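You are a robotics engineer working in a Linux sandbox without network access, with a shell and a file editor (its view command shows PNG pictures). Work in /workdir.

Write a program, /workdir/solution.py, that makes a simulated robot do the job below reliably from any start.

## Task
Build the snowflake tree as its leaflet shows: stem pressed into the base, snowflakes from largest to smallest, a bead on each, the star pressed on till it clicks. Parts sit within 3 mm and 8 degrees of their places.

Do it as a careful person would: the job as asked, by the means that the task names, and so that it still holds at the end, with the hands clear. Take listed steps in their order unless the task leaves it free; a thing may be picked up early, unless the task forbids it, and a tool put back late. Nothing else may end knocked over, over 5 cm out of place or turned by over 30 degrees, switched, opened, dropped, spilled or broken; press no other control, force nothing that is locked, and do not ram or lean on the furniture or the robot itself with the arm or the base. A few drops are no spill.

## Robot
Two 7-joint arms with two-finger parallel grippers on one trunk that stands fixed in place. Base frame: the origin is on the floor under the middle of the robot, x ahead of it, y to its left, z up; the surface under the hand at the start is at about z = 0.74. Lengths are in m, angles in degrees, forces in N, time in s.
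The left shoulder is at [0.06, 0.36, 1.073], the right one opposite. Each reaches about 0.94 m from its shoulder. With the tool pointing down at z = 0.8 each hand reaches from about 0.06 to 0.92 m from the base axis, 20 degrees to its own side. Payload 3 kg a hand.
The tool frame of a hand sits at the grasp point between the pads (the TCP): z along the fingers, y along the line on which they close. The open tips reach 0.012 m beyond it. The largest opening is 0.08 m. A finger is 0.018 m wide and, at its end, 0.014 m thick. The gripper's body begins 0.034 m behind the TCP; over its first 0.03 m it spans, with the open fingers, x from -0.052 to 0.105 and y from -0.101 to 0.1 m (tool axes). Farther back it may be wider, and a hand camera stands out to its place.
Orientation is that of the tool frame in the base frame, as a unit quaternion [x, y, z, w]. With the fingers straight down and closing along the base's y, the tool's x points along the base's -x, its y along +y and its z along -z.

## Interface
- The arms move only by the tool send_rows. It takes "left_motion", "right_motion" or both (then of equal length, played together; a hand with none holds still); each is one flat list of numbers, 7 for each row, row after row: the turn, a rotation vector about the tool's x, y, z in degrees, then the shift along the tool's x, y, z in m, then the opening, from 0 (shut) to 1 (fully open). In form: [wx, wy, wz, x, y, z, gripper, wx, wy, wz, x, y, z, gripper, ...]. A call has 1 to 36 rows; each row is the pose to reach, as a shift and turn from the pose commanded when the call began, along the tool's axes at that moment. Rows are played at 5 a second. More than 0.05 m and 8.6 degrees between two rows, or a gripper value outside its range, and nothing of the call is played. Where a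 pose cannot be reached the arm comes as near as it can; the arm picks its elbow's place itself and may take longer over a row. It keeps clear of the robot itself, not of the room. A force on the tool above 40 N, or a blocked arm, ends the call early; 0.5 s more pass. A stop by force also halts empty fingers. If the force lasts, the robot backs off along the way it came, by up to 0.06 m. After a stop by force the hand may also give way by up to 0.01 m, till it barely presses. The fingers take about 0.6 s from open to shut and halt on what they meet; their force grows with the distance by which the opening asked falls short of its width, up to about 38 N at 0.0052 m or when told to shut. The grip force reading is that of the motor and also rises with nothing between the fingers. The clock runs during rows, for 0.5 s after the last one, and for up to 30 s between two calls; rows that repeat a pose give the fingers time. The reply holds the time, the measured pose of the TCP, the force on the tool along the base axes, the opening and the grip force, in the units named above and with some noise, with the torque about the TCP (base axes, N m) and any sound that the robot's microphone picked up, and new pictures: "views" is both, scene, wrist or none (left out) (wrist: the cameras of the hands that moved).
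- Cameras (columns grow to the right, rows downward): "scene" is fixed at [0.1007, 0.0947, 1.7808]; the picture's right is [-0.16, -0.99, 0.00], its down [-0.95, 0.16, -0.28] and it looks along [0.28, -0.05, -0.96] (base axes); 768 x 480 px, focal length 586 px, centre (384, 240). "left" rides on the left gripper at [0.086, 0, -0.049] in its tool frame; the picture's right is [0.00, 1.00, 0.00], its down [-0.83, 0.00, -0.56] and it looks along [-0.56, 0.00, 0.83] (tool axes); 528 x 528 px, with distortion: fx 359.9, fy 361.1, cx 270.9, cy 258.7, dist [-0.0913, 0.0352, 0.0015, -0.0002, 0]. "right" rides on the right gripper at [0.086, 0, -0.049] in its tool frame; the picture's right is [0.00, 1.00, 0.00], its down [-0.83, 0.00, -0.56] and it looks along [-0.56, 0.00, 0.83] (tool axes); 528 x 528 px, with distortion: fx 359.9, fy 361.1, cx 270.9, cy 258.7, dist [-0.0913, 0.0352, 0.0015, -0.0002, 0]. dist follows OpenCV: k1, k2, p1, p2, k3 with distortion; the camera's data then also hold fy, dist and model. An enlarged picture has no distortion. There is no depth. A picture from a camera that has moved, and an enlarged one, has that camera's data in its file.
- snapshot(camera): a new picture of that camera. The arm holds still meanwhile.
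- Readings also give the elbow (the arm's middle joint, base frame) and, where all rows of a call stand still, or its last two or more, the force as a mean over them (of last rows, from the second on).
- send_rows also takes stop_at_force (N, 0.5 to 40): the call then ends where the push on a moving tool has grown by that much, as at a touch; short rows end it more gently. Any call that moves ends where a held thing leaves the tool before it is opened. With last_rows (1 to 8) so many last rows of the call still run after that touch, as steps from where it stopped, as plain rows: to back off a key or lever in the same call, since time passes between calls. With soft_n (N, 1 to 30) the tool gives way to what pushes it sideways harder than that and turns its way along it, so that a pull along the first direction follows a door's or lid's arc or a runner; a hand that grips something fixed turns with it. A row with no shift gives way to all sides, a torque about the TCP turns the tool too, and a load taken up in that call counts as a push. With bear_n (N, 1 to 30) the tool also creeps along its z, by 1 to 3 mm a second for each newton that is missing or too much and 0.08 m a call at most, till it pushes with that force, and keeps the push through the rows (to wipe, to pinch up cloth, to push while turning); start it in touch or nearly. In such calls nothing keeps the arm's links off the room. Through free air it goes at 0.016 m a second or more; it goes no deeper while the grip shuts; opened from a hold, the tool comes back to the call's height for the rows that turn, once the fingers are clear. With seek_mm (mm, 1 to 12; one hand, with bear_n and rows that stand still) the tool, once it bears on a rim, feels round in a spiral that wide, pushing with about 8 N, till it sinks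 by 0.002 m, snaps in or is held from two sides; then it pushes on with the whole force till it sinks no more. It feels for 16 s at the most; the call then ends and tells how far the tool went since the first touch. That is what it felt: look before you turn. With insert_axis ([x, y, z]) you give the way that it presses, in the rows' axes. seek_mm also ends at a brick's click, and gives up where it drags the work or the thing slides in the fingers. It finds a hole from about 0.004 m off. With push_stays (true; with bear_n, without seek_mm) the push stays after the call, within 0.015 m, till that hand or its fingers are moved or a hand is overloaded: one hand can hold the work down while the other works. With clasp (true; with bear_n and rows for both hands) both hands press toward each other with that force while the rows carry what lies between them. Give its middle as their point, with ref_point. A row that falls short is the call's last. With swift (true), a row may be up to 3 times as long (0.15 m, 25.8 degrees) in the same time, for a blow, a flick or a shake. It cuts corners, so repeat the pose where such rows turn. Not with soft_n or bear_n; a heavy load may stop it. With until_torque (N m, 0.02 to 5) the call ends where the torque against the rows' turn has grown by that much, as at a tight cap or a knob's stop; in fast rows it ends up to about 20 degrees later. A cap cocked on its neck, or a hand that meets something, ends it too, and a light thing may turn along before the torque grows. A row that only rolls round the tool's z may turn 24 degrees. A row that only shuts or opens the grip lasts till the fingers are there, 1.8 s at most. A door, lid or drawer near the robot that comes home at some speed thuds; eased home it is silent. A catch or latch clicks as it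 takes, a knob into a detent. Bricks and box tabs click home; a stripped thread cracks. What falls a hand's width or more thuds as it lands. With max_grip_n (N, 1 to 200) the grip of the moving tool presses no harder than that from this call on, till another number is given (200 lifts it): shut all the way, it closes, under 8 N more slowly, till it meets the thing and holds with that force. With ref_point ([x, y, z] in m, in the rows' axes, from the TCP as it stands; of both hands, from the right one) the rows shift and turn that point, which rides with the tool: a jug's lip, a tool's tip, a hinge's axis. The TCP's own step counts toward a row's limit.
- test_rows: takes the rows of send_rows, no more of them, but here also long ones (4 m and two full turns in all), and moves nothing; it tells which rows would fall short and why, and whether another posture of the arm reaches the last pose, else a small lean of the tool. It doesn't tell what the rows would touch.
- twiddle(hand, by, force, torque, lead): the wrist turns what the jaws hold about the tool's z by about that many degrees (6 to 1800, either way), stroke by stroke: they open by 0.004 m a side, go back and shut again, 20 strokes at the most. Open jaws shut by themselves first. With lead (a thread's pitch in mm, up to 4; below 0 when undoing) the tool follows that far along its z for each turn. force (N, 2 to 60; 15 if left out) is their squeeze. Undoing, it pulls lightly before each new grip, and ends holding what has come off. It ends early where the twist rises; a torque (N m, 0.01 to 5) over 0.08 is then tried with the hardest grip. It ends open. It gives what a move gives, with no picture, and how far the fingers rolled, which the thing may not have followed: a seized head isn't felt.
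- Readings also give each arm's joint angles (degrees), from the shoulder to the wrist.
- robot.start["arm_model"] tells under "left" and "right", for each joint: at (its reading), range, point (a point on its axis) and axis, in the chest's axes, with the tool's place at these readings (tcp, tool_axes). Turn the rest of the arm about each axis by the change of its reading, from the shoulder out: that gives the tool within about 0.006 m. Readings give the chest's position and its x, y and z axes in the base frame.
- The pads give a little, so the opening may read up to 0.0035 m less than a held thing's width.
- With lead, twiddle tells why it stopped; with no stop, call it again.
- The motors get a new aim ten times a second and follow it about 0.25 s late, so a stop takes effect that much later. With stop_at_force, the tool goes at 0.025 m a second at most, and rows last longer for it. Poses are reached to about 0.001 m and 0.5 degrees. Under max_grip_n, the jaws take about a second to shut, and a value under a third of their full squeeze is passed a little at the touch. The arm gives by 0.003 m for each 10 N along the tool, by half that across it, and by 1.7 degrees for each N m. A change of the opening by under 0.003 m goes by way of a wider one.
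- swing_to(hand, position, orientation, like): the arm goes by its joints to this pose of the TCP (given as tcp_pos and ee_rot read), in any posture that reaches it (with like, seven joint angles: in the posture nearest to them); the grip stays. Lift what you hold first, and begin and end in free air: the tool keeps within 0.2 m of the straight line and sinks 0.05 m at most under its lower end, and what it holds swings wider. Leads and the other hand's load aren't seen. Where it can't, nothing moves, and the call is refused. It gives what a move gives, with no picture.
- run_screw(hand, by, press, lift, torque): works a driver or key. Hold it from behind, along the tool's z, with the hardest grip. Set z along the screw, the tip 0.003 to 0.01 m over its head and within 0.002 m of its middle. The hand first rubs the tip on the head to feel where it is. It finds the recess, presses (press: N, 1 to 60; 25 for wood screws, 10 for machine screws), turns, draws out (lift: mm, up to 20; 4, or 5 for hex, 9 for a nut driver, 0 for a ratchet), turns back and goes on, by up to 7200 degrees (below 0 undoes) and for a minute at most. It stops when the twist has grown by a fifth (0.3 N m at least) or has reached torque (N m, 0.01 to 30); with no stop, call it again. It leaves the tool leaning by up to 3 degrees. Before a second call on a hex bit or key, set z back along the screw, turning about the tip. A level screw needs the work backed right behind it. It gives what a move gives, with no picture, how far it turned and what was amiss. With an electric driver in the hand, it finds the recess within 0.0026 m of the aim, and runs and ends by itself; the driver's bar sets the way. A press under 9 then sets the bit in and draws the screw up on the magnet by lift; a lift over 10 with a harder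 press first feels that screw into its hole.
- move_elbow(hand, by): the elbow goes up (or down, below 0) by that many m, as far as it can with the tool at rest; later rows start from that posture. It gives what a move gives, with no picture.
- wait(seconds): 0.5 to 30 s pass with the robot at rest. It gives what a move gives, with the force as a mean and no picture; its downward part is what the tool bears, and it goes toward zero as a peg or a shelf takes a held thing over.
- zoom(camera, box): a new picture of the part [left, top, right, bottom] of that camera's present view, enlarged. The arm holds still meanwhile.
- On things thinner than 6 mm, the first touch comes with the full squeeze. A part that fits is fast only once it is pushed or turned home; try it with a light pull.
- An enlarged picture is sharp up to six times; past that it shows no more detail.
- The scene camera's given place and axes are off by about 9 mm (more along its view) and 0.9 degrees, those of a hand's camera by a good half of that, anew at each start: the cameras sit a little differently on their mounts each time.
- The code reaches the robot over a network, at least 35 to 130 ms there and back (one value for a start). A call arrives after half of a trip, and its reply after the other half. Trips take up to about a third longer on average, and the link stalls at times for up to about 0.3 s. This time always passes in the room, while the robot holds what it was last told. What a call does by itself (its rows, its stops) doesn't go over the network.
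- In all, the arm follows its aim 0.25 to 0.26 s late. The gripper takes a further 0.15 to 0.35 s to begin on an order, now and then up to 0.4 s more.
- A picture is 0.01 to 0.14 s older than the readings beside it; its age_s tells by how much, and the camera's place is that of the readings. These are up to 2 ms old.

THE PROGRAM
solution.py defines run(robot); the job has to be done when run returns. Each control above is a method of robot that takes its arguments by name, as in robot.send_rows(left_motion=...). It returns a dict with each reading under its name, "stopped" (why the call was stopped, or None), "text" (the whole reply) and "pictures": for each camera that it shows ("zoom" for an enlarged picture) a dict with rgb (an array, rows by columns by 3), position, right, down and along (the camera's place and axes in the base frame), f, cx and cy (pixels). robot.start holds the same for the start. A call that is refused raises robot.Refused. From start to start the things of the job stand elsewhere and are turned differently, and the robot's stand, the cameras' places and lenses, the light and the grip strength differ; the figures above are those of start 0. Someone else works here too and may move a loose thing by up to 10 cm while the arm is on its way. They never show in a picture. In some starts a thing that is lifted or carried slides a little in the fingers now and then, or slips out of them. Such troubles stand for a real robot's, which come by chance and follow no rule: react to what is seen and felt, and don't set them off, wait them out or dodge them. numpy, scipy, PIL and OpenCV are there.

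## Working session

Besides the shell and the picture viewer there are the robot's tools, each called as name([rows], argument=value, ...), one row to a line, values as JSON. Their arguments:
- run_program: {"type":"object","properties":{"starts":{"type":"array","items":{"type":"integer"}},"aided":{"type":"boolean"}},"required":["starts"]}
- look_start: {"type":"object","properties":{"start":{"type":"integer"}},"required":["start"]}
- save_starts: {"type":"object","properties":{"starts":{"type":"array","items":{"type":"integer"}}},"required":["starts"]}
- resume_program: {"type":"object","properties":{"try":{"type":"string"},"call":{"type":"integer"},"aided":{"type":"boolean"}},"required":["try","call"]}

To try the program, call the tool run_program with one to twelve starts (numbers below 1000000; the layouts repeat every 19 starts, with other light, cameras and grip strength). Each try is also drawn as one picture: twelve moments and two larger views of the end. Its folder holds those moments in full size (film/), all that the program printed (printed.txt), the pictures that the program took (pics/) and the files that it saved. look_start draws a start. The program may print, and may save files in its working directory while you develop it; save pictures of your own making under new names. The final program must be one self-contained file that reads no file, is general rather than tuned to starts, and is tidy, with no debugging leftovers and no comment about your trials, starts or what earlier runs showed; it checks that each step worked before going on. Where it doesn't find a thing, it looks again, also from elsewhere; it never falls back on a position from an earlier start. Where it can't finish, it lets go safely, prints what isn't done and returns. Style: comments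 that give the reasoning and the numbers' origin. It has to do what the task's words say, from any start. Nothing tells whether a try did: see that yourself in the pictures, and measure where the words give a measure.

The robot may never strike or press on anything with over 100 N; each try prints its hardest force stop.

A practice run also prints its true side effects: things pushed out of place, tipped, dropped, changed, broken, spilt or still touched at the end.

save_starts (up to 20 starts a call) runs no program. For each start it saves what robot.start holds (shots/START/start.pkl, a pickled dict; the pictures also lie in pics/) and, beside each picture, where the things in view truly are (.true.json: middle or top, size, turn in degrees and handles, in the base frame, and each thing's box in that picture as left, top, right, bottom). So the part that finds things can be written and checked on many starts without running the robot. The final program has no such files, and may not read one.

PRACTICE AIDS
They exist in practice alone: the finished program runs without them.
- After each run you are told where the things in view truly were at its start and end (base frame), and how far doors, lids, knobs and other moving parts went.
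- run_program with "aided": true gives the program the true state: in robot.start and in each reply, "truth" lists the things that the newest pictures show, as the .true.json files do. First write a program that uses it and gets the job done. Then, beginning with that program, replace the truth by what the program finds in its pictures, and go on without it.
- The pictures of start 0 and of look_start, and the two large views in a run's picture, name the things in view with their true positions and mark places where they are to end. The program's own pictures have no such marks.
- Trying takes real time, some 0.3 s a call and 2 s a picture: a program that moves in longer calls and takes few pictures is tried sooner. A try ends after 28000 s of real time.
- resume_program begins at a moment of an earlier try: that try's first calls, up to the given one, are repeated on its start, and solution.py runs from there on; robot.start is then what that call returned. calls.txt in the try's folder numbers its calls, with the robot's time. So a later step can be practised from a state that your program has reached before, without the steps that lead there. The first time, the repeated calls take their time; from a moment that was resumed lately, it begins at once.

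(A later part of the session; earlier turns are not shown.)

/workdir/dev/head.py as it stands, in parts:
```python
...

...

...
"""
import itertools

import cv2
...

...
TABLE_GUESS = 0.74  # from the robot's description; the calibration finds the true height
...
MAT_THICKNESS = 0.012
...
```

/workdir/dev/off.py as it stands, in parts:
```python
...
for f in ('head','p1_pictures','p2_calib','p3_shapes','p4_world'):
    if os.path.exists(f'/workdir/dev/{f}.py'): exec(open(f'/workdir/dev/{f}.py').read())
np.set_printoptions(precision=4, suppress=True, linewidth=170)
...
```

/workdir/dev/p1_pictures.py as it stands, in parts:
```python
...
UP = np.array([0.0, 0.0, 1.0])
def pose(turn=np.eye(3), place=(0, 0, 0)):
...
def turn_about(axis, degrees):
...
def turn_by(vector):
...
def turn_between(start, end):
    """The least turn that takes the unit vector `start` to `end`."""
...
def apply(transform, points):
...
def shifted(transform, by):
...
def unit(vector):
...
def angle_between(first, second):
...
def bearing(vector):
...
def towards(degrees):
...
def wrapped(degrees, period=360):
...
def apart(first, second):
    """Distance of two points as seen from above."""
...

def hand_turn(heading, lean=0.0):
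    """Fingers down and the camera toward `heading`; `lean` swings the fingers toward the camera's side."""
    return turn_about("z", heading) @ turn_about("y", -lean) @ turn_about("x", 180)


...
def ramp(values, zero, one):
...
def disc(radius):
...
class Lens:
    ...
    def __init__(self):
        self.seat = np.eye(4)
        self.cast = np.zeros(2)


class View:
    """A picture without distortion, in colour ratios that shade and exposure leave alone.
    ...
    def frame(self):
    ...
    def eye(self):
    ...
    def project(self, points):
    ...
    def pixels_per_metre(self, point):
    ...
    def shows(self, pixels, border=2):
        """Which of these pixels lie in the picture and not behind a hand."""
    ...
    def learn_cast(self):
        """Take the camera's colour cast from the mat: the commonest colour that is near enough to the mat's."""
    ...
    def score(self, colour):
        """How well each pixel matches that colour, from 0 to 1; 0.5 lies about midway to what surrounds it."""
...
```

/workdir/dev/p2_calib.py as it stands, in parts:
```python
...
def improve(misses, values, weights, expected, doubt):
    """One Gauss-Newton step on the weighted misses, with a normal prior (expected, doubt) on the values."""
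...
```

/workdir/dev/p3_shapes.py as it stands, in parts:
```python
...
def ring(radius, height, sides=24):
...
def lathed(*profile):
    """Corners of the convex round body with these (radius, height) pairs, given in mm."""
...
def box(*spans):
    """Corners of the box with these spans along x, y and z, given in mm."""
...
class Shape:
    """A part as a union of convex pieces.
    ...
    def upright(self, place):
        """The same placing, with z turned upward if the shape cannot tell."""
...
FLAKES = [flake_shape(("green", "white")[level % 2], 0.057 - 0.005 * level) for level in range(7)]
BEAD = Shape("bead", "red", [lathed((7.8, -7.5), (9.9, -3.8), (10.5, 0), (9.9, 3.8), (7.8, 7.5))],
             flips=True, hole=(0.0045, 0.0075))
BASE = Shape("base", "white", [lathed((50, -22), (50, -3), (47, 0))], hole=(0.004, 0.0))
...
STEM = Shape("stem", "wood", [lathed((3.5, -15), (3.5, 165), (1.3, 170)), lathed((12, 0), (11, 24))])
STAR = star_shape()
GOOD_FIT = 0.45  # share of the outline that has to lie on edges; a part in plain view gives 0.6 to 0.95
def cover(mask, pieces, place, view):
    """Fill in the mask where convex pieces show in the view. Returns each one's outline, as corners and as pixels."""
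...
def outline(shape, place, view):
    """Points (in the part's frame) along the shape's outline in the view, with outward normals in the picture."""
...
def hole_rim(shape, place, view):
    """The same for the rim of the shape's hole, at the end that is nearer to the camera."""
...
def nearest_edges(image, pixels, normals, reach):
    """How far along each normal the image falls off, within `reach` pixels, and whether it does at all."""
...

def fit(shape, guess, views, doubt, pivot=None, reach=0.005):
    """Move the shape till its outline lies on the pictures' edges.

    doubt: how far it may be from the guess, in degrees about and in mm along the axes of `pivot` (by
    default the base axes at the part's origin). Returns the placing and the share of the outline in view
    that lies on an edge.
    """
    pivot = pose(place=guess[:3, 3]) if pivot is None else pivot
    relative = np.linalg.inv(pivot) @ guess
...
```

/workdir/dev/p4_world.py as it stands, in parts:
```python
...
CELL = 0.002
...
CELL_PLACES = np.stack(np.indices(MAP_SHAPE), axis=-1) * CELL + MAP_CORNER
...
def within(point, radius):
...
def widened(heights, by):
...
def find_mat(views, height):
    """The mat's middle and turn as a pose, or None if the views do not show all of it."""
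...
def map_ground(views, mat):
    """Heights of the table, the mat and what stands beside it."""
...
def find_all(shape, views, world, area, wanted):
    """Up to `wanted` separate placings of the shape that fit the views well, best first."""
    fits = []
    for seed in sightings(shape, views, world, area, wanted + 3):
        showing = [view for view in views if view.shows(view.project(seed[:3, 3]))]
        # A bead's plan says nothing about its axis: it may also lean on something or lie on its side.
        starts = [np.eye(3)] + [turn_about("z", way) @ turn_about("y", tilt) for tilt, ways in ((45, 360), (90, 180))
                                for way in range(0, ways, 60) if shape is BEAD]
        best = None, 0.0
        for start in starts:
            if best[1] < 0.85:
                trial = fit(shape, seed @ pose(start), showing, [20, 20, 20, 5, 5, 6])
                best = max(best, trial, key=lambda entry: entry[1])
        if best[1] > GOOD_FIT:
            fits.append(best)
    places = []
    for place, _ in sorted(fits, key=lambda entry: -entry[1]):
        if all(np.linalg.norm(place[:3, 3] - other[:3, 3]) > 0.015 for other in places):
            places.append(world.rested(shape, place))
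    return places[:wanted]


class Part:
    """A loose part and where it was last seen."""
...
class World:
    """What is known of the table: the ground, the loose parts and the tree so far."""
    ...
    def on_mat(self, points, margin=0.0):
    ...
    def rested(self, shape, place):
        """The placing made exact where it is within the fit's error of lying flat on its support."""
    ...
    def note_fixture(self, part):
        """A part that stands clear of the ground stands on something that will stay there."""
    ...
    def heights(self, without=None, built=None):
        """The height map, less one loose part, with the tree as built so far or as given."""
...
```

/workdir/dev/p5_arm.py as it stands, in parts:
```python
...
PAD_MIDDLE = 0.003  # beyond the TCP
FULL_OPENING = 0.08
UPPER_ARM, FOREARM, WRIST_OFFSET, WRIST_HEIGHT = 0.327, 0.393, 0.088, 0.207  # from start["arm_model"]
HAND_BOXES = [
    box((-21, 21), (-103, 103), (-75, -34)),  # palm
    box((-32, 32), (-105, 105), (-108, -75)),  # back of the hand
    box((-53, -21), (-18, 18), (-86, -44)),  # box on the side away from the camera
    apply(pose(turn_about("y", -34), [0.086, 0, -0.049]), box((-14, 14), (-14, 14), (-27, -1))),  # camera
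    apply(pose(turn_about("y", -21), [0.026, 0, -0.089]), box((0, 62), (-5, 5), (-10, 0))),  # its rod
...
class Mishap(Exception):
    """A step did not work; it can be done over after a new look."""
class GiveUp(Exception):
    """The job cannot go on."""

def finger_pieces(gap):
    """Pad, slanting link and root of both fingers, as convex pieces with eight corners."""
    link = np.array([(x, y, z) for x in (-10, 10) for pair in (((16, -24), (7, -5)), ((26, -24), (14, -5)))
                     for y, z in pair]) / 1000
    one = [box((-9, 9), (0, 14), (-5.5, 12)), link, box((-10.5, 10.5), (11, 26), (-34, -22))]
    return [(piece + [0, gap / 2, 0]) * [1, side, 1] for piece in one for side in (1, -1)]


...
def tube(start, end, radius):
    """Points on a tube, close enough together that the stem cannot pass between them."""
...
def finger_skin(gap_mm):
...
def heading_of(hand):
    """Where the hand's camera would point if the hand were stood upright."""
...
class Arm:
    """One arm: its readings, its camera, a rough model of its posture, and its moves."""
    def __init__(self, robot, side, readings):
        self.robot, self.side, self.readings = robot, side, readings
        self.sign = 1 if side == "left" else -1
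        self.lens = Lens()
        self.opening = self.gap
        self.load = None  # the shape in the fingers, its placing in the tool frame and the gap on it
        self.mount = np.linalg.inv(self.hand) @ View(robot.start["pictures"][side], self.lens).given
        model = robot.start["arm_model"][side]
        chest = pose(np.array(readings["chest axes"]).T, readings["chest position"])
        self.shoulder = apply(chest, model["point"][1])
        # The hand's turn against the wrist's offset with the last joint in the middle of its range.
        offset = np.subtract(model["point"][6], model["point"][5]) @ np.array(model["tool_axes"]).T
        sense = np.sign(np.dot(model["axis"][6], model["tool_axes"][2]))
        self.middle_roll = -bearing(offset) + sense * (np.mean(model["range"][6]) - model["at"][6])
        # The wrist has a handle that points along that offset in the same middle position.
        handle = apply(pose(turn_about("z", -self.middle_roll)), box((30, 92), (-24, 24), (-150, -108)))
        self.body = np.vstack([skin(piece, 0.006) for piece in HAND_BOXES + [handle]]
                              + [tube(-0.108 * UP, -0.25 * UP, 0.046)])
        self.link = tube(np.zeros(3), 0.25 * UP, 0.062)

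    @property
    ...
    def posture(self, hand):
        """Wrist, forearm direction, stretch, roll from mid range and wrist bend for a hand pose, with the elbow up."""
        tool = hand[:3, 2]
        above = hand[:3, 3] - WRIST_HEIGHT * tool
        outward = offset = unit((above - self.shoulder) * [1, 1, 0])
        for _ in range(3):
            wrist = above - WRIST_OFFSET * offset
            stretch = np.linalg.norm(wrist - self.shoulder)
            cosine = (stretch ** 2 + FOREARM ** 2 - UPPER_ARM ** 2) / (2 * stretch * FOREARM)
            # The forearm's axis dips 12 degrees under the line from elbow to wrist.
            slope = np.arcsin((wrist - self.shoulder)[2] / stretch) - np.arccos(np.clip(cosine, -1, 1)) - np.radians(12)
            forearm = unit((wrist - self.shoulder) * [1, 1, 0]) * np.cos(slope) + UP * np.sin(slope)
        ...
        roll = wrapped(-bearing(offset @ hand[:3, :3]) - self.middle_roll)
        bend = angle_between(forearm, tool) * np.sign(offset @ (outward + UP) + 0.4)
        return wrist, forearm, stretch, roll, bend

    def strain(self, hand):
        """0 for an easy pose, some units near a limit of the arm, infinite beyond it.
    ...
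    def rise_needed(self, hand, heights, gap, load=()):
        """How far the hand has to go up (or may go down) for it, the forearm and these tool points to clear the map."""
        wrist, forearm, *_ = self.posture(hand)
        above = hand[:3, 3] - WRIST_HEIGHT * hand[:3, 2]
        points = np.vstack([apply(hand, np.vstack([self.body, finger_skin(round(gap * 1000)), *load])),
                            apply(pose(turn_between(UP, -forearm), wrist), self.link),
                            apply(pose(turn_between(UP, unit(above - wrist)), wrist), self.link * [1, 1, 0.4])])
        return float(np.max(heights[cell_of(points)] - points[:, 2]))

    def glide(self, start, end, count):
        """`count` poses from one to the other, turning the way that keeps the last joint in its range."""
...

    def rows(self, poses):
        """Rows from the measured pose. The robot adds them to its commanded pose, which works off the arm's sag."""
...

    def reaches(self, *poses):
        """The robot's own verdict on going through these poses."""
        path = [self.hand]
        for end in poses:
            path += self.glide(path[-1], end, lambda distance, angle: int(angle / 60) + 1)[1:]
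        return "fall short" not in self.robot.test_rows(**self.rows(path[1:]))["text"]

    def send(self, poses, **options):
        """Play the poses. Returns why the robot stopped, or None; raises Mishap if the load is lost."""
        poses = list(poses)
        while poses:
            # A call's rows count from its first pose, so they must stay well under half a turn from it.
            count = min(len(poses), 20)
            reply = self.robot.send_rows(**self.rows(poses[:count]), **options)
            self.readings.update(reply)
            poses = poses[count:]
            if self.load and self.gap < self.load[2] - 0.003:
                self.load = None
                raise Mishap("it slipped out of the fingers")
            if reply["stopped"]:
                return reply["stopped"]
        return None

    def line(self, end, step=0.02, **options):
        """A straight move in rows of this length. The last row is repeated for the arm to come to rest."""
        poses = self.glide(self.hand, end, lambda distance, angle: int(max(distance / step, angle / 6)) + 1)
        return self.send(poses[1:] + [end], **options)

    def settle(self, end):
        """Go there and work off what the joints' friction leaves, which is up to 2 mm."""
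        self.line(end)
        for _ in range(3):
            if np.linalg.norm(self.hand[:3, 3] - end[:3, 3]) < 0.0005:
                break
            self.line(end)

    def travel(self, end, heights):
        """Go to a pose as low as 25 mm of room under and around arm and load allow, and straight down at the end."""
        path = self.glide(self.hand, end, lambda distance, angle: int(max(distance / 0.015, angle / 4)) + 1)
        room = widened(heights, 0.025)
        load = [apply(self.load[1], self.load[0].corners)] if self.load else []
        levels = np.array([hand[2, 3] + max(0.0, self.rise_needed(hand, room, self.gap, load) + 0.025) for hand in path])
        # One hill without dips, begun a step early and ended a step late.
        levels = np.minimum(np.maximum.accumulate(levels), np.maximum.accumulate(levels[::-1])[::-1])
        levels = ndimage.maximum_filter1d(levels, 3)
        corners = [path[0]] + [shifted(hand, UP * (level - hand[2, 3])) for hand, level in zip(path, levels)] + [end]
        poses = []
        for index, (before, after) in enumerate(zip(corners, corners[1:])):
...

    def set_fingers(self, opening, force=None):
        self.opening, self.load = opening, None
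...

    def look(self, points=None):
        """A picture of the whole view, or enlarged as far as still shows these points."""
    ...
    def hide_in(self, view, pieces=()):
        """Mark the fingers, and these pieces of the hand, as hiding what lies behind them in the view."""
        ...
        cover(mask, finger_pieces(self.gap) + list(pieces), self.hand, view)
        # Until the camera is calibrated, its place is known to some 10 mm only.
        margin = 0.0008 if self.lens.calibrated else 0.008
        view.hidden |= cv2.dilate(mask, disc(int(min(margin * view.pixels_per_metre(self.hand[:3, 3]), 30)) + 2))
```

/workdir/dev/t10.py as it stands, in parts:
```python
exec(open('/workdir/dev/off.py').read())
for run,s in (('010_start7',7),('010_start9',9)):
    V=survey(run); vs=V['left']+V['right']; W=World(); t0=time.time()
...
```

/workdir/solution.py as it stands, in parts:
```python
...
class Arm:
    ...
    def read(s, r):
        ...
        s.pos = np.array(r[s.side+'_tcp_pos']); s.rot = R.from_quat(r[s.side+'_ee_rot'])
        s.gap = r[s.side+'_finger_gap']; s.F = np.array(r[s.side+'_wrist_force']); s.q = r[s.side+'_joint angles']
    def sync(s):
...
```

```bash
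cd /workdir && python - <<'E'
s=open('/workdir/dev/p5_arm.py').read()
s=s.replace("box((-14, 14), (-14, 14), (-27, -1))","box((-12, 12), (-13, 13), (-26, -2))")
s=s.replace('''        self.link = tube(np.zeros(3), 0.25 * UP, 0.062)
''','''        self.forearm = tube(-0.05 * UP, 0.25 * UP, 0.12) * [0.5, 1, 1]  # twice as wide as it is high
''')
s=s.replace('''        bend = angle_between(forearm, tool) * np.sign(offset @ (outward + UP) + 0.4)
''','''        bend = angle_between(forearm, tool) * np.sign(unit(np.cross(forearm, tool)) @ np.cross(UP, outward) + 0.3)
''')
a=s.index("        above = hand[:3, 3] - WRIST_HEIGHT * hand[:3, 2]\n        points"); b=s.index("        return float(np.max(heights")
s=s[:a]+'''        hinge = unit(np.cross(hand[:3, 2], forearm))
        points = np.vstack([apply(hand, np.vstack([self.body, finger_skin(round(gap * 1000)), *load])),
                            apply(pose(np.column_stack([np.cross(forearm, hinge), hinge, -forearm]), wrist), self.forearm)])
'''+s[b:]
a=s.index("    def glide(self"); b=s.index("    def rows(self")
s=s[:a]+'''    def glide(self, start, end, step, angle=6):
        """Poses after `start` up to `end`, so far apart at most, turning the way that the last joint allows."""
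        headings = np.array([heading_of(start), heading_of(end)])
        sweep = bearing(end[:3, 3] - self.shoulder) - bearing(start[:3, 3] - self.shoulder)
        expected = sweep - (self.posture(end)[3] - self.posture(start)[3])
        swing = expected + wrapped(headings[1] - headings[0] - expected)
        first, last = (turn_about("z", -heading) @ hand[:3, :3] for heading, hand in zip(headings, (start, end)))
        tilt = Rotation.from_matrix(last @ first.T).as_rotvec()
        shift = end[:3, 3] - start[:3, 3]
        count = int(max(np.linalg.norm(shift) / step, (abs(swing) + np.degrees(np.linalg.norm(tilt))) / angle)) + 1
        return [pose(turn_about("z", headings[0] + swing * share) @ turn_by(tilt * share) @ first,
                     start[:3, 3] + shift * share) for share in np.arange(1, count + 1) / count]

'''+s[b:]
s=s.replace("path += self.glide(path[-1], end, lambda distance, angle: int(angle / 60) + 1)[1:]","path += self.glide(path[-1], end, 1.0, 60)")
a=s.index("    def send(self"); b=s.index("    def set_fingers")
s=s[:a]+'''    def send(self, poses, **options):
        """Play the poses. Returns why the arm stopped short, or None; raises Mishap if the load is lost."""
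        for first in range(0, len(poses), 20):  # 20 rows stay under half a turn from where their call began
            shift, turn = difference(self.hand, poses[first])
            if shift > 0.049 or turn > 8.5:
                return "it fell behind"
            reply = self.robot.send_rows(**self.rows(poses[first:first + 20]), **options)
            self.readings.update(reply)
            self.clicked |= bool(re.search(r"heard:.*(snap|click)", reply["text"]))
            if self.load and self.gap < self.load.gap - 0.003:
                self.load = None
                raise Mishap("it slipped out of the fingers")
            if reply["stopped"]:
                return reply["stopped"]
        return None

    def line(self, end, step=0.02, **options):
        """A straight move in rows of this length. The last row is repeated for the arm to come to rest."""
        return self.send(self.glide(self.hand, end, step) + [end], **options)

    def settle(self, end):
        """Go there and work off what the joints' friction leaves, which is up to 2 mm."""
        for _ in range(4):
            if np.any(np.array(difference(self.hand, end)) > (0.0005, 0.4)):
                self.line(end)

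    def travel(self, end, heights):
        """Go to a pose as low as 25 mm of room under and around arm and load allow, and straight down at the end."""
        path = [self.hand] + self.glide(self.hand, end, 0.015, 3.5)
        room = widened(heights, 0.025)
        load = [apply(self.load.placing, self.load.shape.corners)] if self.load else []
        levels = np.array([hand[2, 3] + max(0.0, self.rise_needed(hand, room, self.gap, load) + 0.025) for hand in path])
        # One hill without dips, begun a step early and ended a step late.
        levels = np.minimum(np.maximum.accumulate(levels), np.maximum.accumulate(levels[::-1])[::-1])
        over = [shifted(hand, UP * (level - hand[2, 3])) for hand, level in zip(path, ndimage.maximum_filter1d(levels, 3))]
        across = [hand for before, after in zip(over, over[1:]) for hand in self.glide(before, after, 0.02)]
        # The arm cuts corners unless their pose is repeated.
        stopped = self.send(self.glide(path[0], over[0], 0.03) + [over[0]] + across[1::2] + [over[-1]] * 2
                            + self.glide(over[-1], end, 0.025) + [end])
        if stopped or difference(self.hand, end)[0] > 0.012:
            raise Mishap(f"the {self.side} hand did not get to where it was sent ({stopped})")

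'''+s[b:]
s=s.replace('''        self.load = None  # the shape in the fingers, its placing in the tool frame and the gap on it
''','''        self.load = None
        self.clicked = False
''')
s=s.replace('''def finger_pieces(gap):''','''class Load:
    """What is in the fingers: its shape, its placing in the tool frame, and the gap that it keeps open."""

    def __init__(self, shape, placing, gap):
        self.shape, self.placing, self.gap = shape, placing, gap


def finger_pieces(gap):''')
s=s.replace('''        # Until the camera is calibrated, its place is known to some 10 mm only.
        margin = 0.0008 if self.lens.calibrated else 0.008
        view.hidden |= cv2.dilate(mask, disc(int(min(margin * view.pixels_per_metre(self.hand[:3, 3]), 30)) + 2))
''','''        view.hidden |= cv2.dilate(mask, disc(round(self.lens.doubt * view.pixels_per_metre(self.hand[:3, 3])) + 2))
''')
open('/workdir/dev/p5_arm.py','w').write(s)

s=open('/workdir/dev/p1_pictures.py').read()
s=s.replace('''        self.cast = np.zeros(2)

''','''        self.doubt = 0.007  # how far off a thing near the camera may seem
        self.cast = np.zeros(2)

''')
s=s.replace('''def hand_turn(''','''def difference(first, second):
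    """Distance and angle between two poses."""
    cosine = (np.trace(first[:3, :3].T @ second[:3, :3]) - 1) / 2
    return np.linalg.norm(first[:3, 3] - second[:3, 3]), np.degrees(np.arccos(np.clip(cosine, -1, 1)))


def hand_turn(''')
open('/workdir/dev/p1_pictures.py','w').write(s)

s=open('/workdir/dev/p3_shapes.py').read()
a=s.index('def fit(')
s=s[:a]+'''def fit_group(group, guess, views, doubt, pivot=None, reach=0.005):
    """Move a rigid group of shapes, each with its seat in the group, till their outlines lie on the pictures' edges.

    doubt: how far it may be from the guess, in degrees about and in mm along the axes of `pivot` (by
    default the base axes at the group's origin). Returns the placing and the share of the outline in view
    that lies on an edge.
    """
    pivot = pose(place=guess[:3, 3]) if pivot is None else pivot
    relative = np.linalg.inv(pivot) @ guess
    doubt = np.concatenate([np.radians(doubt[:3]), np.array(doubt[3:]) / 1000, [0.7]])
    values = np.zeros(7)  # the last is how many pixels blur and colour thresholds swell an outline

    def placed(trial):
        return pivot @ pose(turn_by(trial[:3]), trial[3:6]) @ relative

    def misses(trial):
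        place = placed(trial)
        return np.concatenate([np.sum((view.project(apply(place, points)) - edges) * normals, axis=1) + swell * trial[6]
                               for view, points, normals, edges, swell in matches])

    for window in np.geomspace(reach, 0.001, 7):
        matches, weights, hits, whole = [], [], [], 0
        for view, (shape, seat) in itertools.product(views, group):
            place = placed(values) @ seat
            scale = view.pixels_per_metre(apply(place, shape.corners.mean(axis=0)))
            facing = abs(unit(view.eye - place[:3, 3]) @ place[:3, 2]) > 0.25  # a rim seen edge-on is no guide
            for (points, normals), image, swell, usable in (
                    (outline(shape, place, view), view.score(shape.colour), 1, True),
                    (hole_rim(shape, place, view), -view.light, 0, facing)):
                pixels = view.project(apply(place, points))
                shown = view.shows(pixels)
                whole += len(shown)
                if shown.sum() < 8:
                    continue
                offsets, found = nearest_edges(image, pixels[shown], normals[shown], window * scale)
                matches.append((view, apply(seat, points[shown]), normals[shown],
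                                pixels[shown] + normals[shown] * offsets[:, None], swell))
                strays = offsets - swell * values[6]
                # Errors along an outline go together, so a whole outline counts as 25 measurements.
                weight = 25 / len(shown) / max(1.0, 0.0003 * scale) ** 2
                weights.append(found * usable * weight / (1 + (strays / max(1.2, 0.6 * window * scale)) ** 2) ** 2)
                hits.append(found & usable & (abs(strays) < max(1.2, 0.0007 * scale)))
        if sum(map(len, hits)) < max(1, 0.05 * whole):
            return guess, 0.0
        values = improve(misses, values, np.concatenate(weights), np.zeros(7), doubt)
    return placed(values), float(np.concatenate(hits).mean())


def fit(shape, guess, views, doubt, pivot=None, reach=0.005):
    return fit_group([(shape, np.eye(4))], guess, views, doubt, pivot, reach)


'''
open('/workdir/dev/p3_shapes.py','w').write(s)
s=open('/workdir/dev/p4_world.py').read()
s=s.replace("places.append(world.rested(shape, place))","places.append(world.rested(shape, shape.upright(place)))")
open('/workdir/dev/p4_world.py','w').write(s)
s=open('/workdir/dev/head.py').read()
s=s.replace("import itertools\n","import functools\nimport itertools\nimport re\n")
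open('/workdir/dev/head.py','w').write(s)
E
cat > dev/p6_plan.py <<'E'
# ------------------------------------------------------------------ choosing grips

SLACK = 0.010  # the fingers open this much wider than the part
TIP_ROOM = 0.0015  # kept between the hand and what is under it
QUIET_FALL = 0.075  # a part may slide this far down the stem without a thud


def grips(shape, place):
    """Hand poses with the middle of the pads on the part, each with the width held and a cost for awkwardness."""
    if shape.kind == "flake":
        # The pads meet the outer corners of two neighbouring diamonds and stay outside the branches, which
        # end at 0.42 of the radius. The hub then lies clear of the palm and in plain view of the camera.
        for notch, lean in itertools.product(range(30, 360, 60), (0, 15)):
            pads = towards(notch) * (0.5 * shape.radius + 0.009) + UP * 0.003
            yield place @ pose(hand_turn(notch + 180, lean), pads), 1.08 * shape.radius, lean / 5
        return
    pads = apply(place, [0, 0, 0.149 if shape is STEM else 0])  # the stem's tip then stays 16 mm short of the palm
    width = {"bead": 0.021, "stem": 0.007, "star": 0.012}[shape.kind]
    if shape is STAR:
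        headings = [(bearing(place[:3, 0]) + way, 0) for way in (0, 180)]
    elif abs(place[2, 2]) > 0.97:
        headings = [(way, 0) for way in range(0, 360, 15)]
    else:  # the pads have to close across the axis; a bead is round enough to allow for a little less
        headings = [(bearing(place[:3, 2]) + way + skew, abs(skew) / 5)
                    for way in (0, 180) for skew in ((0, -15, 15) if shape is BEAD else (0,))]
    # Off the pads' middle, the fingers fit beside the mat's edge or the leaflet's foot.
    for (heading, cost), lean, aside in itertools.product(headings, (0, 17, -15, 34), (0, -0.003, 0.003)):
        yield (pose(hand_turn(heading, lean), pads + towards(heading) * aside), width,
               cost + abs(lean) / 12 + abs(aside) * 500)


class Room:
    """A height map with the margins that a hand needs at rest (2 mm) and would like to have (12 mm)."""

    def __init__(self, heights):
        self.tight, self.easy = widened(heights, 0.002), widened(heights, 0.012)


class Target:
    """Where a part is to go, the map of what it meets there, and how far from there it may be let go."""

    def __init__(self, seat, heights, most_fall=0.002):
        self.seat, self.room, self.most_fall = seat, Room(heights), most_fall

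    def best_hand(self, arm, shape, placing, width, coming_from):
        """The cheapest hand pose that seats a part so held: (cost, pose, how far above it the hand has to stop)."""
        options = []
        for spin, flip in itertools.product(range(0, 360, shape.step or 15), (0, 180) if shape.flips else (0,)):
            hand = self.seat @ pose(turn_about("z", spin) @ turn_about("x", flip)) @ np.linalg.inv(placing)
            if hand[2, 2] < 0.1:
                options.append((angle_between(hand[:3, 2], -UP) / 12 + difference(hand, coming_from)[1] / 60
                                + max(arm.strain(hand), arm.strain(shifted(hand, UP * self.most_fall))), hand))
        best = np.inf, None, None
        for cost, hand in sorted(options, key=lambda option: option[0]):
            if cost >= best[0]:
                break
            fall = max(0.0, arm.rise_needed(hand, self.room.tight, width + SLACK) + TIP_ROOM)
            cost += 20 * fall + 12 * ramp(fall, QUIET_FALL, QUIET_FALL + 0.015)
            if fall <= self.most_fall and cost < best[0]:
                best = cost, hand, fall
        return best


def plans(arms, part, heights, target):
    """Ways to pick the part up and bring it to the target, cheapest first: (cost, arm, hand pose, width, end pose).

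    The cost adds up the arm's strain, the hand's lean, its nearness to other things and the part's fall.
    """
    room = Room(heights)
    picks = []
    for (pads, width, cost), arm in itertools.product(grips(part.shape, part.place), arms):
        hand = pads @ pose(place=-UP * PAD_MIDDLE)
        cost += arm.strain(hand) + 8 * max(0.0, -arm.sign * hand[1, 3])  # each hand is best on its own side
        if hand[2, 2] < -0.7 and cost < np.inf:
            picks.append((cost, arm, hand, width))
    found = []
    for cost, arm, hand, width in sorted(picks, key=lambda pick: pick[0]):
        if len(found) >= 4 and cost > found[0][0]:
            break
        rise = max(0.0, arm.rise_needed(hand, room.tight, width + SLACK) + TIP_ROOM)
        if rise > 0.007:  # the part would be at the pads' very edge
            continue
        hand = shifted(hand, UP * rise)
        cost += 300 * rise + 4 * ramp(arm.rise_needed(hand, room.easy, width + SLACK), 0, 0.01)
        more, end, _ = target.best_hand(arm, part.shape, np.linalg.inv(hand) @ part.place, width, hand)
        if end is not None:
            found = sorted(found + [(cost + more, arm, hand, width, end)], key=lambda plan: plan[0])
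    return found


E
cat > dev/p7_job.py <<'E'
# ------------------------------------------------------------------ the job

TRIES = 6
TOUCH = 3  # N; the force readings scatter by 1 N
GRIP_FORCE = {"flake": 25, "bead": 15, "stem": 200, "star": 200}  # 200 is no limit: these two are pressed
# Each hand's views for calibration and survey: aim from the mat's middle (y toward the hand's side), distance,
# heading and lean. Steep and slanting views from opposite sides tell the mat's height from the camera's
# seat; no heading is along the grid, whose thin lines drop out along rows of pixels.
SURVEY = [((0.0, 0.14), 0.40, 200, 25), ((0.0, 0.16), 0.44, 240, -5), ((0.03, 0.16), 0.44, 155, -5),
          ((0.0, 0.08), 0.44, 110, -5), ((0.0, 0.20), 0.38, 65, 34), ((0.02, 0.10), 0.37, 20, 34)]


def seat_of(shape, level=0):
    """A part's place in the tree's frame. The collar is 24 mm high, a flake 4 mm and a bead 15 mm.

    The leaflet's view from above has the green flakes' tips and the star along the mat, and the white
    flakes' tips between the green ones.
    """
    height = {"stem": 0.0, "flake": 0.026 + 0.019 * level, "bead": 0.0355 + 0.019 * level, "star": 0.193}[shape.kind]
    return pose(turn_about("z", 90 if shape.colour in ("green", "gold") else 0), UP * height)


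FINISHED_TREE = [(BASE, np.eye(4)), (STEM, np.eye(4))] + [(flake, seat_of(flake, level))
                                                          for level, flake in enumerate(FLAKES)]


class Builder:
    def __init__(self, robot):
        self.robot = robot
        readings = dict(robot.start)
        self.arms = [Arm(robot, side, readings) for side in ("left", "right")]
        self.world = World()
        self.parked = set()
        self.unfound = []  # names and shapes of the parts whose place is not known
        self.to_do = (["stem"] + [f"{kind} {level + 1}" for level in range(7) for kind in ("flake", "bead")] + ["star"])

    def other(self, arm):
        return self.arms[arm is self.arms[0]]

    # ---- looking

    def viewpoint(self, arm, aim, distance, heading, lean):
        """The hand pose that has `aim` in the middle of the picture, moved toward easy reach if need be."""
        hand = pose(hand_turn(heading, lean))
        camera = hand @ arm.mount
        hand = shifted(hand, aim - distance * camera[:3, 2] - camera[:3, 3])
        easy = unit((arm.shoulder + [0.45, 0, 0] - hand[:3, 3]) * [1, 1, 0])
        for moved in np.arange(0, 0.25, 0.02):
            if arm.strain(shifted(hand, easy * moved)) < 5:
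                return shifted(hand, easy * moved)
        return None

    def view_from(self, arm, aim, distance, heading, lean):
        """A list of the one view taken from there, or an empty one if the hand cannot get there."""
        hand = self.viewpoint(arm, aim, distance, heading, lean)
        if hand is None or not arm.reaches(hand):
            return []
        self.go(arm, hand)
        return [arm.look()]

    def park(self, arm):
        """Out of the other hand's way, with the camera looking at the tree's top from the side."""
        if arm not in self.parked:
            aim = np.array([0.6, 0, 0.95]) if self.world.tree is None else self.world.tree[:3, 3] + UP * 0.15
            sight = aim - (arm.shoulder + [0.33, 0.15 * arm.sign, 0.02])
            lean = angle_between(unit(sight), -UP) - 34  # the camera looks 34 degrees off the fingers
            hand = self.viewpoint(arm, aim, np.linalg.norm(sight), bearing(-sight), -lean)
            arm.travel(hand, self.world.heights())
            self.parked.add(arm)

    def go(self, arm, hand, without=None):
        self.park(self.other(arm))
        self.parked.discard(arm)
        arm.travel(hand, self.world.heights(without))

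    def survey(self):
        """Find the mat, calibrate both cameras on it, map the ground and find the parts."""
        world, views = self.world, []
        height = TABLE_GUESS + MAT_THICKNESS
        for aim in ((0.58, 0.15), (0.45, 0.3), (0.72, 0.2), (0.6, 0.0)):
            for arm in self.arms:
                views += self.view_from(arm, np.array([aim[0], aim[1] * arm.sign, height]), 0.52, 180, 15)
                views[-1].learn_cast()
            world.mat = find_mat(views, height)
            if world.mat is not None:
                break
        else:
            raise GiveUp("the mat was not found")
        results = []
        for arm in reversed(self.arms):
            own = []
            for turn in (0, 12):  # a second round, turned a little, if the grid does not fit
                for (ahead, aside), distance, heading, lean in SURVEY:
                    own += self.view_from(arm, apply(world.mat, [ahead, aside * arm.sign, 0]), distance,
                                          (heading + turn) * arm.sign, lean)
                *result, share = calibrate(own[::-1] if turn else own)
                if share > 0.7:
                    break
            else:
                raise GiveUp(f"the {arm.side} camera could not be calibrated")
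            arm.lens.doubt = 0.0008
            results.append(result)
            views += own
        height, turn = np.mean(results, axis=0)
        world.mat = pose(turn_about("z", wrapped(turn, 90)), find_mat(views, height)[:3, 3])
        world.ground = map_ground(views, world.mat)
        self.unfound = ([("base", BASE), ("stem", STEM), ("star", STAR)] + [("bead", BEAD)] * 7
                        + [(f"flake {level + 1}", flake) for level, flake in enumerate(FLAKES)])
        self.find_in(views, world.on_mat(CELL_PLACES, 0.15))
        for part in world.loose:
            if part.shape is not BEAD:
                world.note_fixture(part)

    def find_in(self, views, area):
        """Look for the unfound parts in these views, within an area of the map."""
        world = self.world
        area = area & (world.ground < world.mat[2, 3] + 0.03)
        for name, shape in dict.fromkeys(self.unfound):
            free = area.copy()
            for part in world.loose:
                if part.shape.colour == shape.colour:
                    free &= ~within(part.place[:3, 3], part.shape.radius + 0.004)
            if world.tree is not None and shape is not BASE:
                free &= ~within(world.tree[:3, 3], 0.015)
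            for place in find_all(shape, views, world, free, self.unfound.count((name, shape))):
                self.unfound.remove((name, shape))
                if shape is BASE:
                    world.tree = pose(world.mat[:3, :3], [*place[:2, 3], world.mat[2, 3] - BASE.bottom])
                    world.built = world.built or [(BASE, np.eye(4))]
                else:
                    world.loose.append(Part(name, shape, place))

    def search(self, near):
        """Look for the unfound parts: first round a point, then ever wider over the whole mat."""
        world = self.world
        rounds = [(near, 0.30, within(near, 0.16))] if near is not None else []
        rounds += [(apply(world.mat, [ahead, aside, 0]), 0.40, world.on_mat(CELL_PLACES, 0.2))
                   for ahead, aside in ((0, 0.2), (0, -0.2), (0.1, 0), (-0.1, 0))]
        for aim, distance, area in rounds:
            if not self.unfound:
                return
            arm = min(self.arms, key=lambda arm: apart(arm.shoulder, aim))
            aim = np.array([aim[0], aim[1], world.mat[2, 3]])
            views = []
            for heading, lean in ((230, 10), (160, 10), (90, 15), (30, 34)):
                views += self.view_from(arm, aim, distance, heading * arm.sign, lean)
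            self.find_in(views, area)

    def lose_sight_of(self, part, near):
        """The part is not where it was thought to be: forget that place and search from `near`."""
        if part in self.world.loose:
            self.world.loose.remove(part)
        self.unfound.append((part.name, part.shape))
        self.search(near)

    def inspect(self, arm, part):
        """Refine the part's place from where the hand is; returns how far it was off (m, degrees)."""
        shape, before = part.shape, part.place
        view = arm.look(apply(before, shape.corners * 1.15))
        flat = abs(before[2, 2]) > 0.9999
        place, quality = fit(shape, before, [view], [1, 1, 8, 5, 5, 0.5] if flat else [10, 10, 10, 5, 5, 2], reach=0.008)
        if quality < GOOD_FIT:
            raise Mishap("it is not where it was seen")
        if shape.step == 0:  # the fit cannot tell a round part's turn about its axis
            place = pose(turn_between(before[:3, 2], place[:3, 2]) @ before[:3, :3], place[:3, 3])
        part.place = self.world.rested(shape, place)
        return difference(before, part.place)

    def inspect_load(self, arm, views):
        """Refine how the part lies in the fingers. It turns most easily about the line between the pads."""
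        load, pivot = arm.load, arm.hand @ pose(place=UP * PAD_MIDDLE)
        lever = np.linalg.norm(apply(load.placing, load.shape.corners), axis=1).max()
        best = None, 0.0
        for steps in (0, 1, -1, 2, -2, 3, -3):
            if best[1] < 0.7:
                guess = pivot @ pose(turn_by([0, steps * 0.008 / lever, 0])) @ np.linalg.inv(pivot) @ arm.hand @ load.placing
                best = max(best, fit(load.shape, guess, views, [3, 8, 5, 2.5, 1.5, 1.5], pivot, 0.008),
                           key=lambda entry: entry[1])
        if best[1] < GOOD_FIT:
            raise Mishap("it cannot be made out in the fingers")
        before, after = load.placing, np.linalg.inv(arm.hand) @ best[0]
        if load.shape.step == 0:
            after = pose(turn_between(before[:3, 2], after[:3, 2]) @ before[:3, :3], after[:3, 3])
        load.placing = after
        for view in views:
            mask = np.zeros_like(view.hidden)
            cover(mask, load.shape.pieces, best[0], view)
            view.hidden |= cv2.dilate(mask, disc(3))
        return difference(before, after)

    def tree_top(self):
        """What shows of the tree from above: the base or the last flake, and the stem above what is on it."""
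        built = self.world.built
        if len(built) == 1:
            return built
        bare = 1000 * max([0.024] + [seat[2, 3] + shape.top for shape, seat in built[2:]])
        stem = Shape("stem", "wood", [lathed((3.5, bare), (3.5, 165), (1.3, 170))])
        return [(stem, np.eye(4)), [entry for entry in built if entry[0].kind in ("base", "flake")][-1]]

    def inspect_tree(self, views):
        """Refine where the tree stands. Its base lies loose, so it may have been moved."""
        world = self.world
        for _ in range(2):
            place, quality = fit_group(self.tree_top(), world.tree, views, [0.1, 0.1, 0.1, 3, 3, 0.3], reach=0.005)
            if quality > 0.35:
                world.tree = pose(world.tree[:3, :3], [*place[:2, 3], world.tree[2, 3]])
                return
        raise Mishap("the tree is not where it was seen")

    # ---- handling

    def choose(self, parts, target, built=None):
        """The cheapest of the parts to bring to the target, with arm, grip and width; None if none will do."""
        options = [(*plan, part) for part in parts
                   for plan in plans(self.arms, part, self.world.heights(part, built), target)[:4]]
        for _, arm, hand, width, end, part in sorted(options, key=lambda option: option[0])[:12]:
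            if arm.reaches(shifted(hand, UP * 0.06), hand, shifted(end, UP * (target.most_fall + 0.03)),
                           shifted(end, UP * target.most_fall)):
                return part, arm, hand, width
        return None

    def pick(self, part, arm, hand, width):
        """Grip the part and lift it clear. False if it has shifted so far that the grip has to be chosen anew."""
        shape = part.shape
        placing = np.linalg.inv(hand) @ part.place
        above = UP * max(0.04, apply(part.place, shape.corners)[:, 2].max() + 0.027 - hand[2, 3])
        self.go(arm, shifted(hand, above))
        arm.set_fingers(width + SLACK)
        shift, turn = self.inspect(arm, part)
        if shift > 0.003 or turn > 12:
            return False
        hand = shifted(hand, part.place[:3, 3] - apply(hand, placing[:3, 3])) if shape.step == 0 else (
            part.place @ np.linalg.inv(placing))
        arm.settle(shifted(hand, above))
        if arm.line(hand, 0.004, stop_at_force=TOUCH) and arm.hand[2, 3] > hand[2, 3] + 0.003:
            raise Mishap("the fingers met something on the way down")
        arm.settle(pose(hand[:3, :3], [*hand[:2, 3], max(hand[2, 3], min(arm.hand[2, 3], hand[2, 3] + 0.001))]))
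        if self.inspect(arm, part)[0] > 0.003:
            arm.line(shifted(arm.hand, above))
            return False
        arm.set_fingers(0.0, GRIP_FORCE[shape.kind])
        if not width - 0.0045 < arm.gap < width + 0.003:
            raise Mishap(f"the fingers closed to {arm.gap * 1000:.0f} mm, not on its {width * 1000:.0f} mm")
        placing = np.linalg.inv(arm.hand) @ part.place
        # Closing draws the part into the middle between the pads.
        placing[1, 3] -= apply(placing, [0, 0, 0.149 if shape is STEM else 0])[1] * (shape.kind != "flake")
        arm.load = Load(shape, placing, arm.gap)
        self.world.loose.remove(part)
        if arm.line(shifted(arm.hand, UP * 0.025), 0.005, stop_at_force=12):
            raise Mishap("it does not come free")
        return True

    def bring(self, arm, target_of, entry, at_tree=True):
        """Hold the load true over its seat, 4 mm above where it starts to engage (`entry` over the seat).

        Returns the hand pose that seats it and how far above that the hand has to stop.
        """
        load = arm.load

        def aim():
            _, hand, fall = target_of().best_hand(arm, load.shape, load.placing, load.gap + 0.001, arm.hand)
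            if hand is None:
                raise Mishap("it lies in the fingers so that it cannot be seated")
            return hand, fall

        self.go(arm, shifted(aim()[0], UP * (entry + 0.018)))
        for attempt in range(5):
            points = apply(arm.hand @ load.placing, load.shape.corners * 1.15)
            if load.shape is STEM:  # its foot matters, and the base's hole
                points = points[load.shape.corners[:, 2] < 0.03]
            points = np.vstack([points, points - UP * (0.03 if attempt == 0 else 0.01)])
            views = [arm.look(points)]
            if load.shape is STAR:  # the hand's own camera sees only its edge
                views.append(self.other(arm).look(points))
                arm.hide_in(views[-1], HAND_BOXES)
            self.inspect_load(arm, views)
            if at_tree and attempt == 0:
                self.inspect_tree(views[:1])
            hand, fall = aim()
            shift, turn = difference(arm.hand @ load.placing, shifted(hand, UP * (entry + 0.004)) @ load.placing)
            if shift < 0.0012 and turn < 2:
                return hand, fall
            if turn > 5:  # a large turn swings the part down, so it is made higher up
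                arm.line(shifted(hand, UP * (entry + 0.018)))
            arm.settle(shifted(hand, UP * (entry + 0.004)))
        raise Mishap("it does not stay put in the fingers")

    def let_go(self, arm, above):
        """Open, and draw the hand straight up to that height."""
        arm.set_fingers(min(arm.gap + SLACK, FULL_OPENING))
        arm.line(shifted(arm.hand, UP * max(above - arm.hand[2, 3], 0.0)), 0.015)

    def tree_target(self, shape, level=0):
        seat = seat_of(shape, level)
        # A threaded part may be let go once it is 15 mm down the stem.
        most_fall = 0.002 if shape in (STEM, STAR) else STEM.top - seat[2, 3] - shape.bottom - 0.015
        return Target(self.world.tree @ seat, self.world.heights(), most_fall)

    def thread(self, arm, level):
        """Thread the load on the stem, take it down as far as the hand can go, let go and check its seat."""
        world, load = self.world, arm.load
        shape, seat = load.shape, seat_of(load.shape, level)
        entry = STEM.top - seat[2, 3] - shape.bottom
        for _ in range(4):
            hand, fall = self.bring(arm, lambda: self.tree_target(shape, level), entry)
            # On the tip it would tilt in the fingers under less force than can be felt, so look as well.
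            stopped = arm.line(shifted(hand, UP * (entry - 0.010)), 0.002, stop_at_force=TOUCH)
            shift, turn = self.inspect_load(arm, [arm.look(apply(arm.hand @ load.placing, shape.corners * 1.15))])
            if not stopped and shift < 0.003 and (turn < 5 or shape is BEAD):
                break
            arm.line(shifted(arm.hand, UP * 0.025), 0.005)
        else:
            raise Mishap("it does not go onto the stem")
        hand, fall = self.tree_target(shape, level).best_hand(arm, shape, load.placing, load.gap + 0.001, arm.hand)[1:]
        arm.line(shifted(hand, UP * max(fall, 0.001)), 0.004, stop_at_force=TOUCH + 1)
        self.let_go(arm, world.tree[2, 3] + STEM.top + 0.045)
        if not self.is_seated(arm, shape, seat):
            raise Mishap("it is not in its seat")

    def is_seated(self, arm, shape, seat):
        """Look whether a flake or bead lies in its seat; if so it counts as built."""
        world = self.world
        place = world.tree @ seat
        view = arm.look(np.vstack([apply(place, shape.corners * 1.15), apply(world.tree, ring(0.01, STEM.top))]))
        place, quality = fit(shape, place, [view], [3, 3, 8, 1, 1, 4], reach=0.006)
        found = np.linalg.inv(world.tree) @ place
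        if quality < GOOD_FIT or abs(found[2, 3] - seat[2, 3]) > 0.003:
            return False
        world.built.append((shape, pose(found[:3, :3], seat[:3, 3])))
        self.inspect_tree([view])
        return True

    def press_home(self, arm):
        """Press the stem into the base, or the star onto the stem, till it clicks."""
        world, load = self.world, arm.load
        shape = load.shape
        entry = -STEM.bottom if shape is STEM else STEM.top - seat_of(STAR)[2, 3] - STAR.bottom
        for _ in range(4):
            hand, _ = self.bring(arm, lambda: self.tree_target(shape), entry)
            arm.clicked = False
            arm.line(shifted(hand, UP * 0.002), 0.001, stop_at_force=TOUCH + 1)
            if arm.hand[2, 3] - hand[2, 3] > entry - 0.005:  # on the rim: feel round for the hole
                arm.send([arm.hand] * 5, bear_n=8, seek_mm=3, insert_axis=(-UP @ arm.hand[:3, :3]).tolist())
            if arm.hand[2, 3] - hand[2, 3] < entry - 0.005:
                # The click comes at 8 to 15 N. The arm gives 3 mm for each 10 N, hence the long stroke.
                for force in (16, 24, 32):
                    if not arm.clicked:
                        arm.line(shifted(arm.hand, UP * (hand[2, 3] - 0.012 - arm.hand[2, 3])), 0.0007, stop_at_force=force)
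            if arm.clicked:
                break
            arm.line(shifted(hand, UP * (entry + 0.018)), 0.004)
        else:
            raise Mishap("it does not click home")
        self.let_go(arm, world.tree[2, 3] + (STEM.top if shape is STEM else 0.219) + 0.045)
        world.built.append((shape, seat_of(shape)))

    def free_spot(self, near):
        """The nearest place on the mat with room for a hand beside the finished tree."""
        world = self.world
        flat = (abs(world.heights() - world.mat[2, 3]) < 0.001) & ~within(world.tree[:3, 3], 0.11)
        room = ndimage.distance_transform_edt(flat) * CELL
        costs = np.linalg.norm(CELL_PLACES - near[:2], axis=-1) + 10 * np.maximum(0.045 - room, 0)
        return CELL_PLACES.reshape(-1, 2)[np.argmin(costs)]

    def set_aside(self, part):
        """Move a bead to a free place on the mat."""
        world = self.world
        seat = pose(place=[*self.free_spot(part.place[:3, 3]), world.mat[2, 3] - BEAD.bottom])
        target = Target(seat, world.heights(part), 0.004)
        choice = self.choose([part], target)
        if choice and self.pick(*choice):
            arm = choice[1]
            hand, fall = self.bring(arm, lambda: target, 0.01, at_tree=False)
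            arm.line(shifted(hand, UP * max(fall, 0.0005)), 0.002, stop_at_force=TOUCH)
            self.let_go(arm, seat[2, 3] + 0.05)
            world.loose.append(Part(part.name, BEAD, seat))

    def make_room(self):
        """Move the beads that could not be reached beside the finished tree."""
        target = self.tree_target(BEAD, 6)
        for part in [part for part in self.world.loose if part.shape is BEAD]:
            if not self.choose([part], target, FINISHED_TREE):
                self.attempt(part, self.arms, lambda: self.set_aside(part))

    def attempt(self, part, arms, action):
        """Do it; after a mishap, free the hands and find the part again. True if it went well."""
        try:
            action()
            return True
        except Mishap as mishap:
            print(f"{part.name}: {mishap}")
            raise GiveUp("a mishap")

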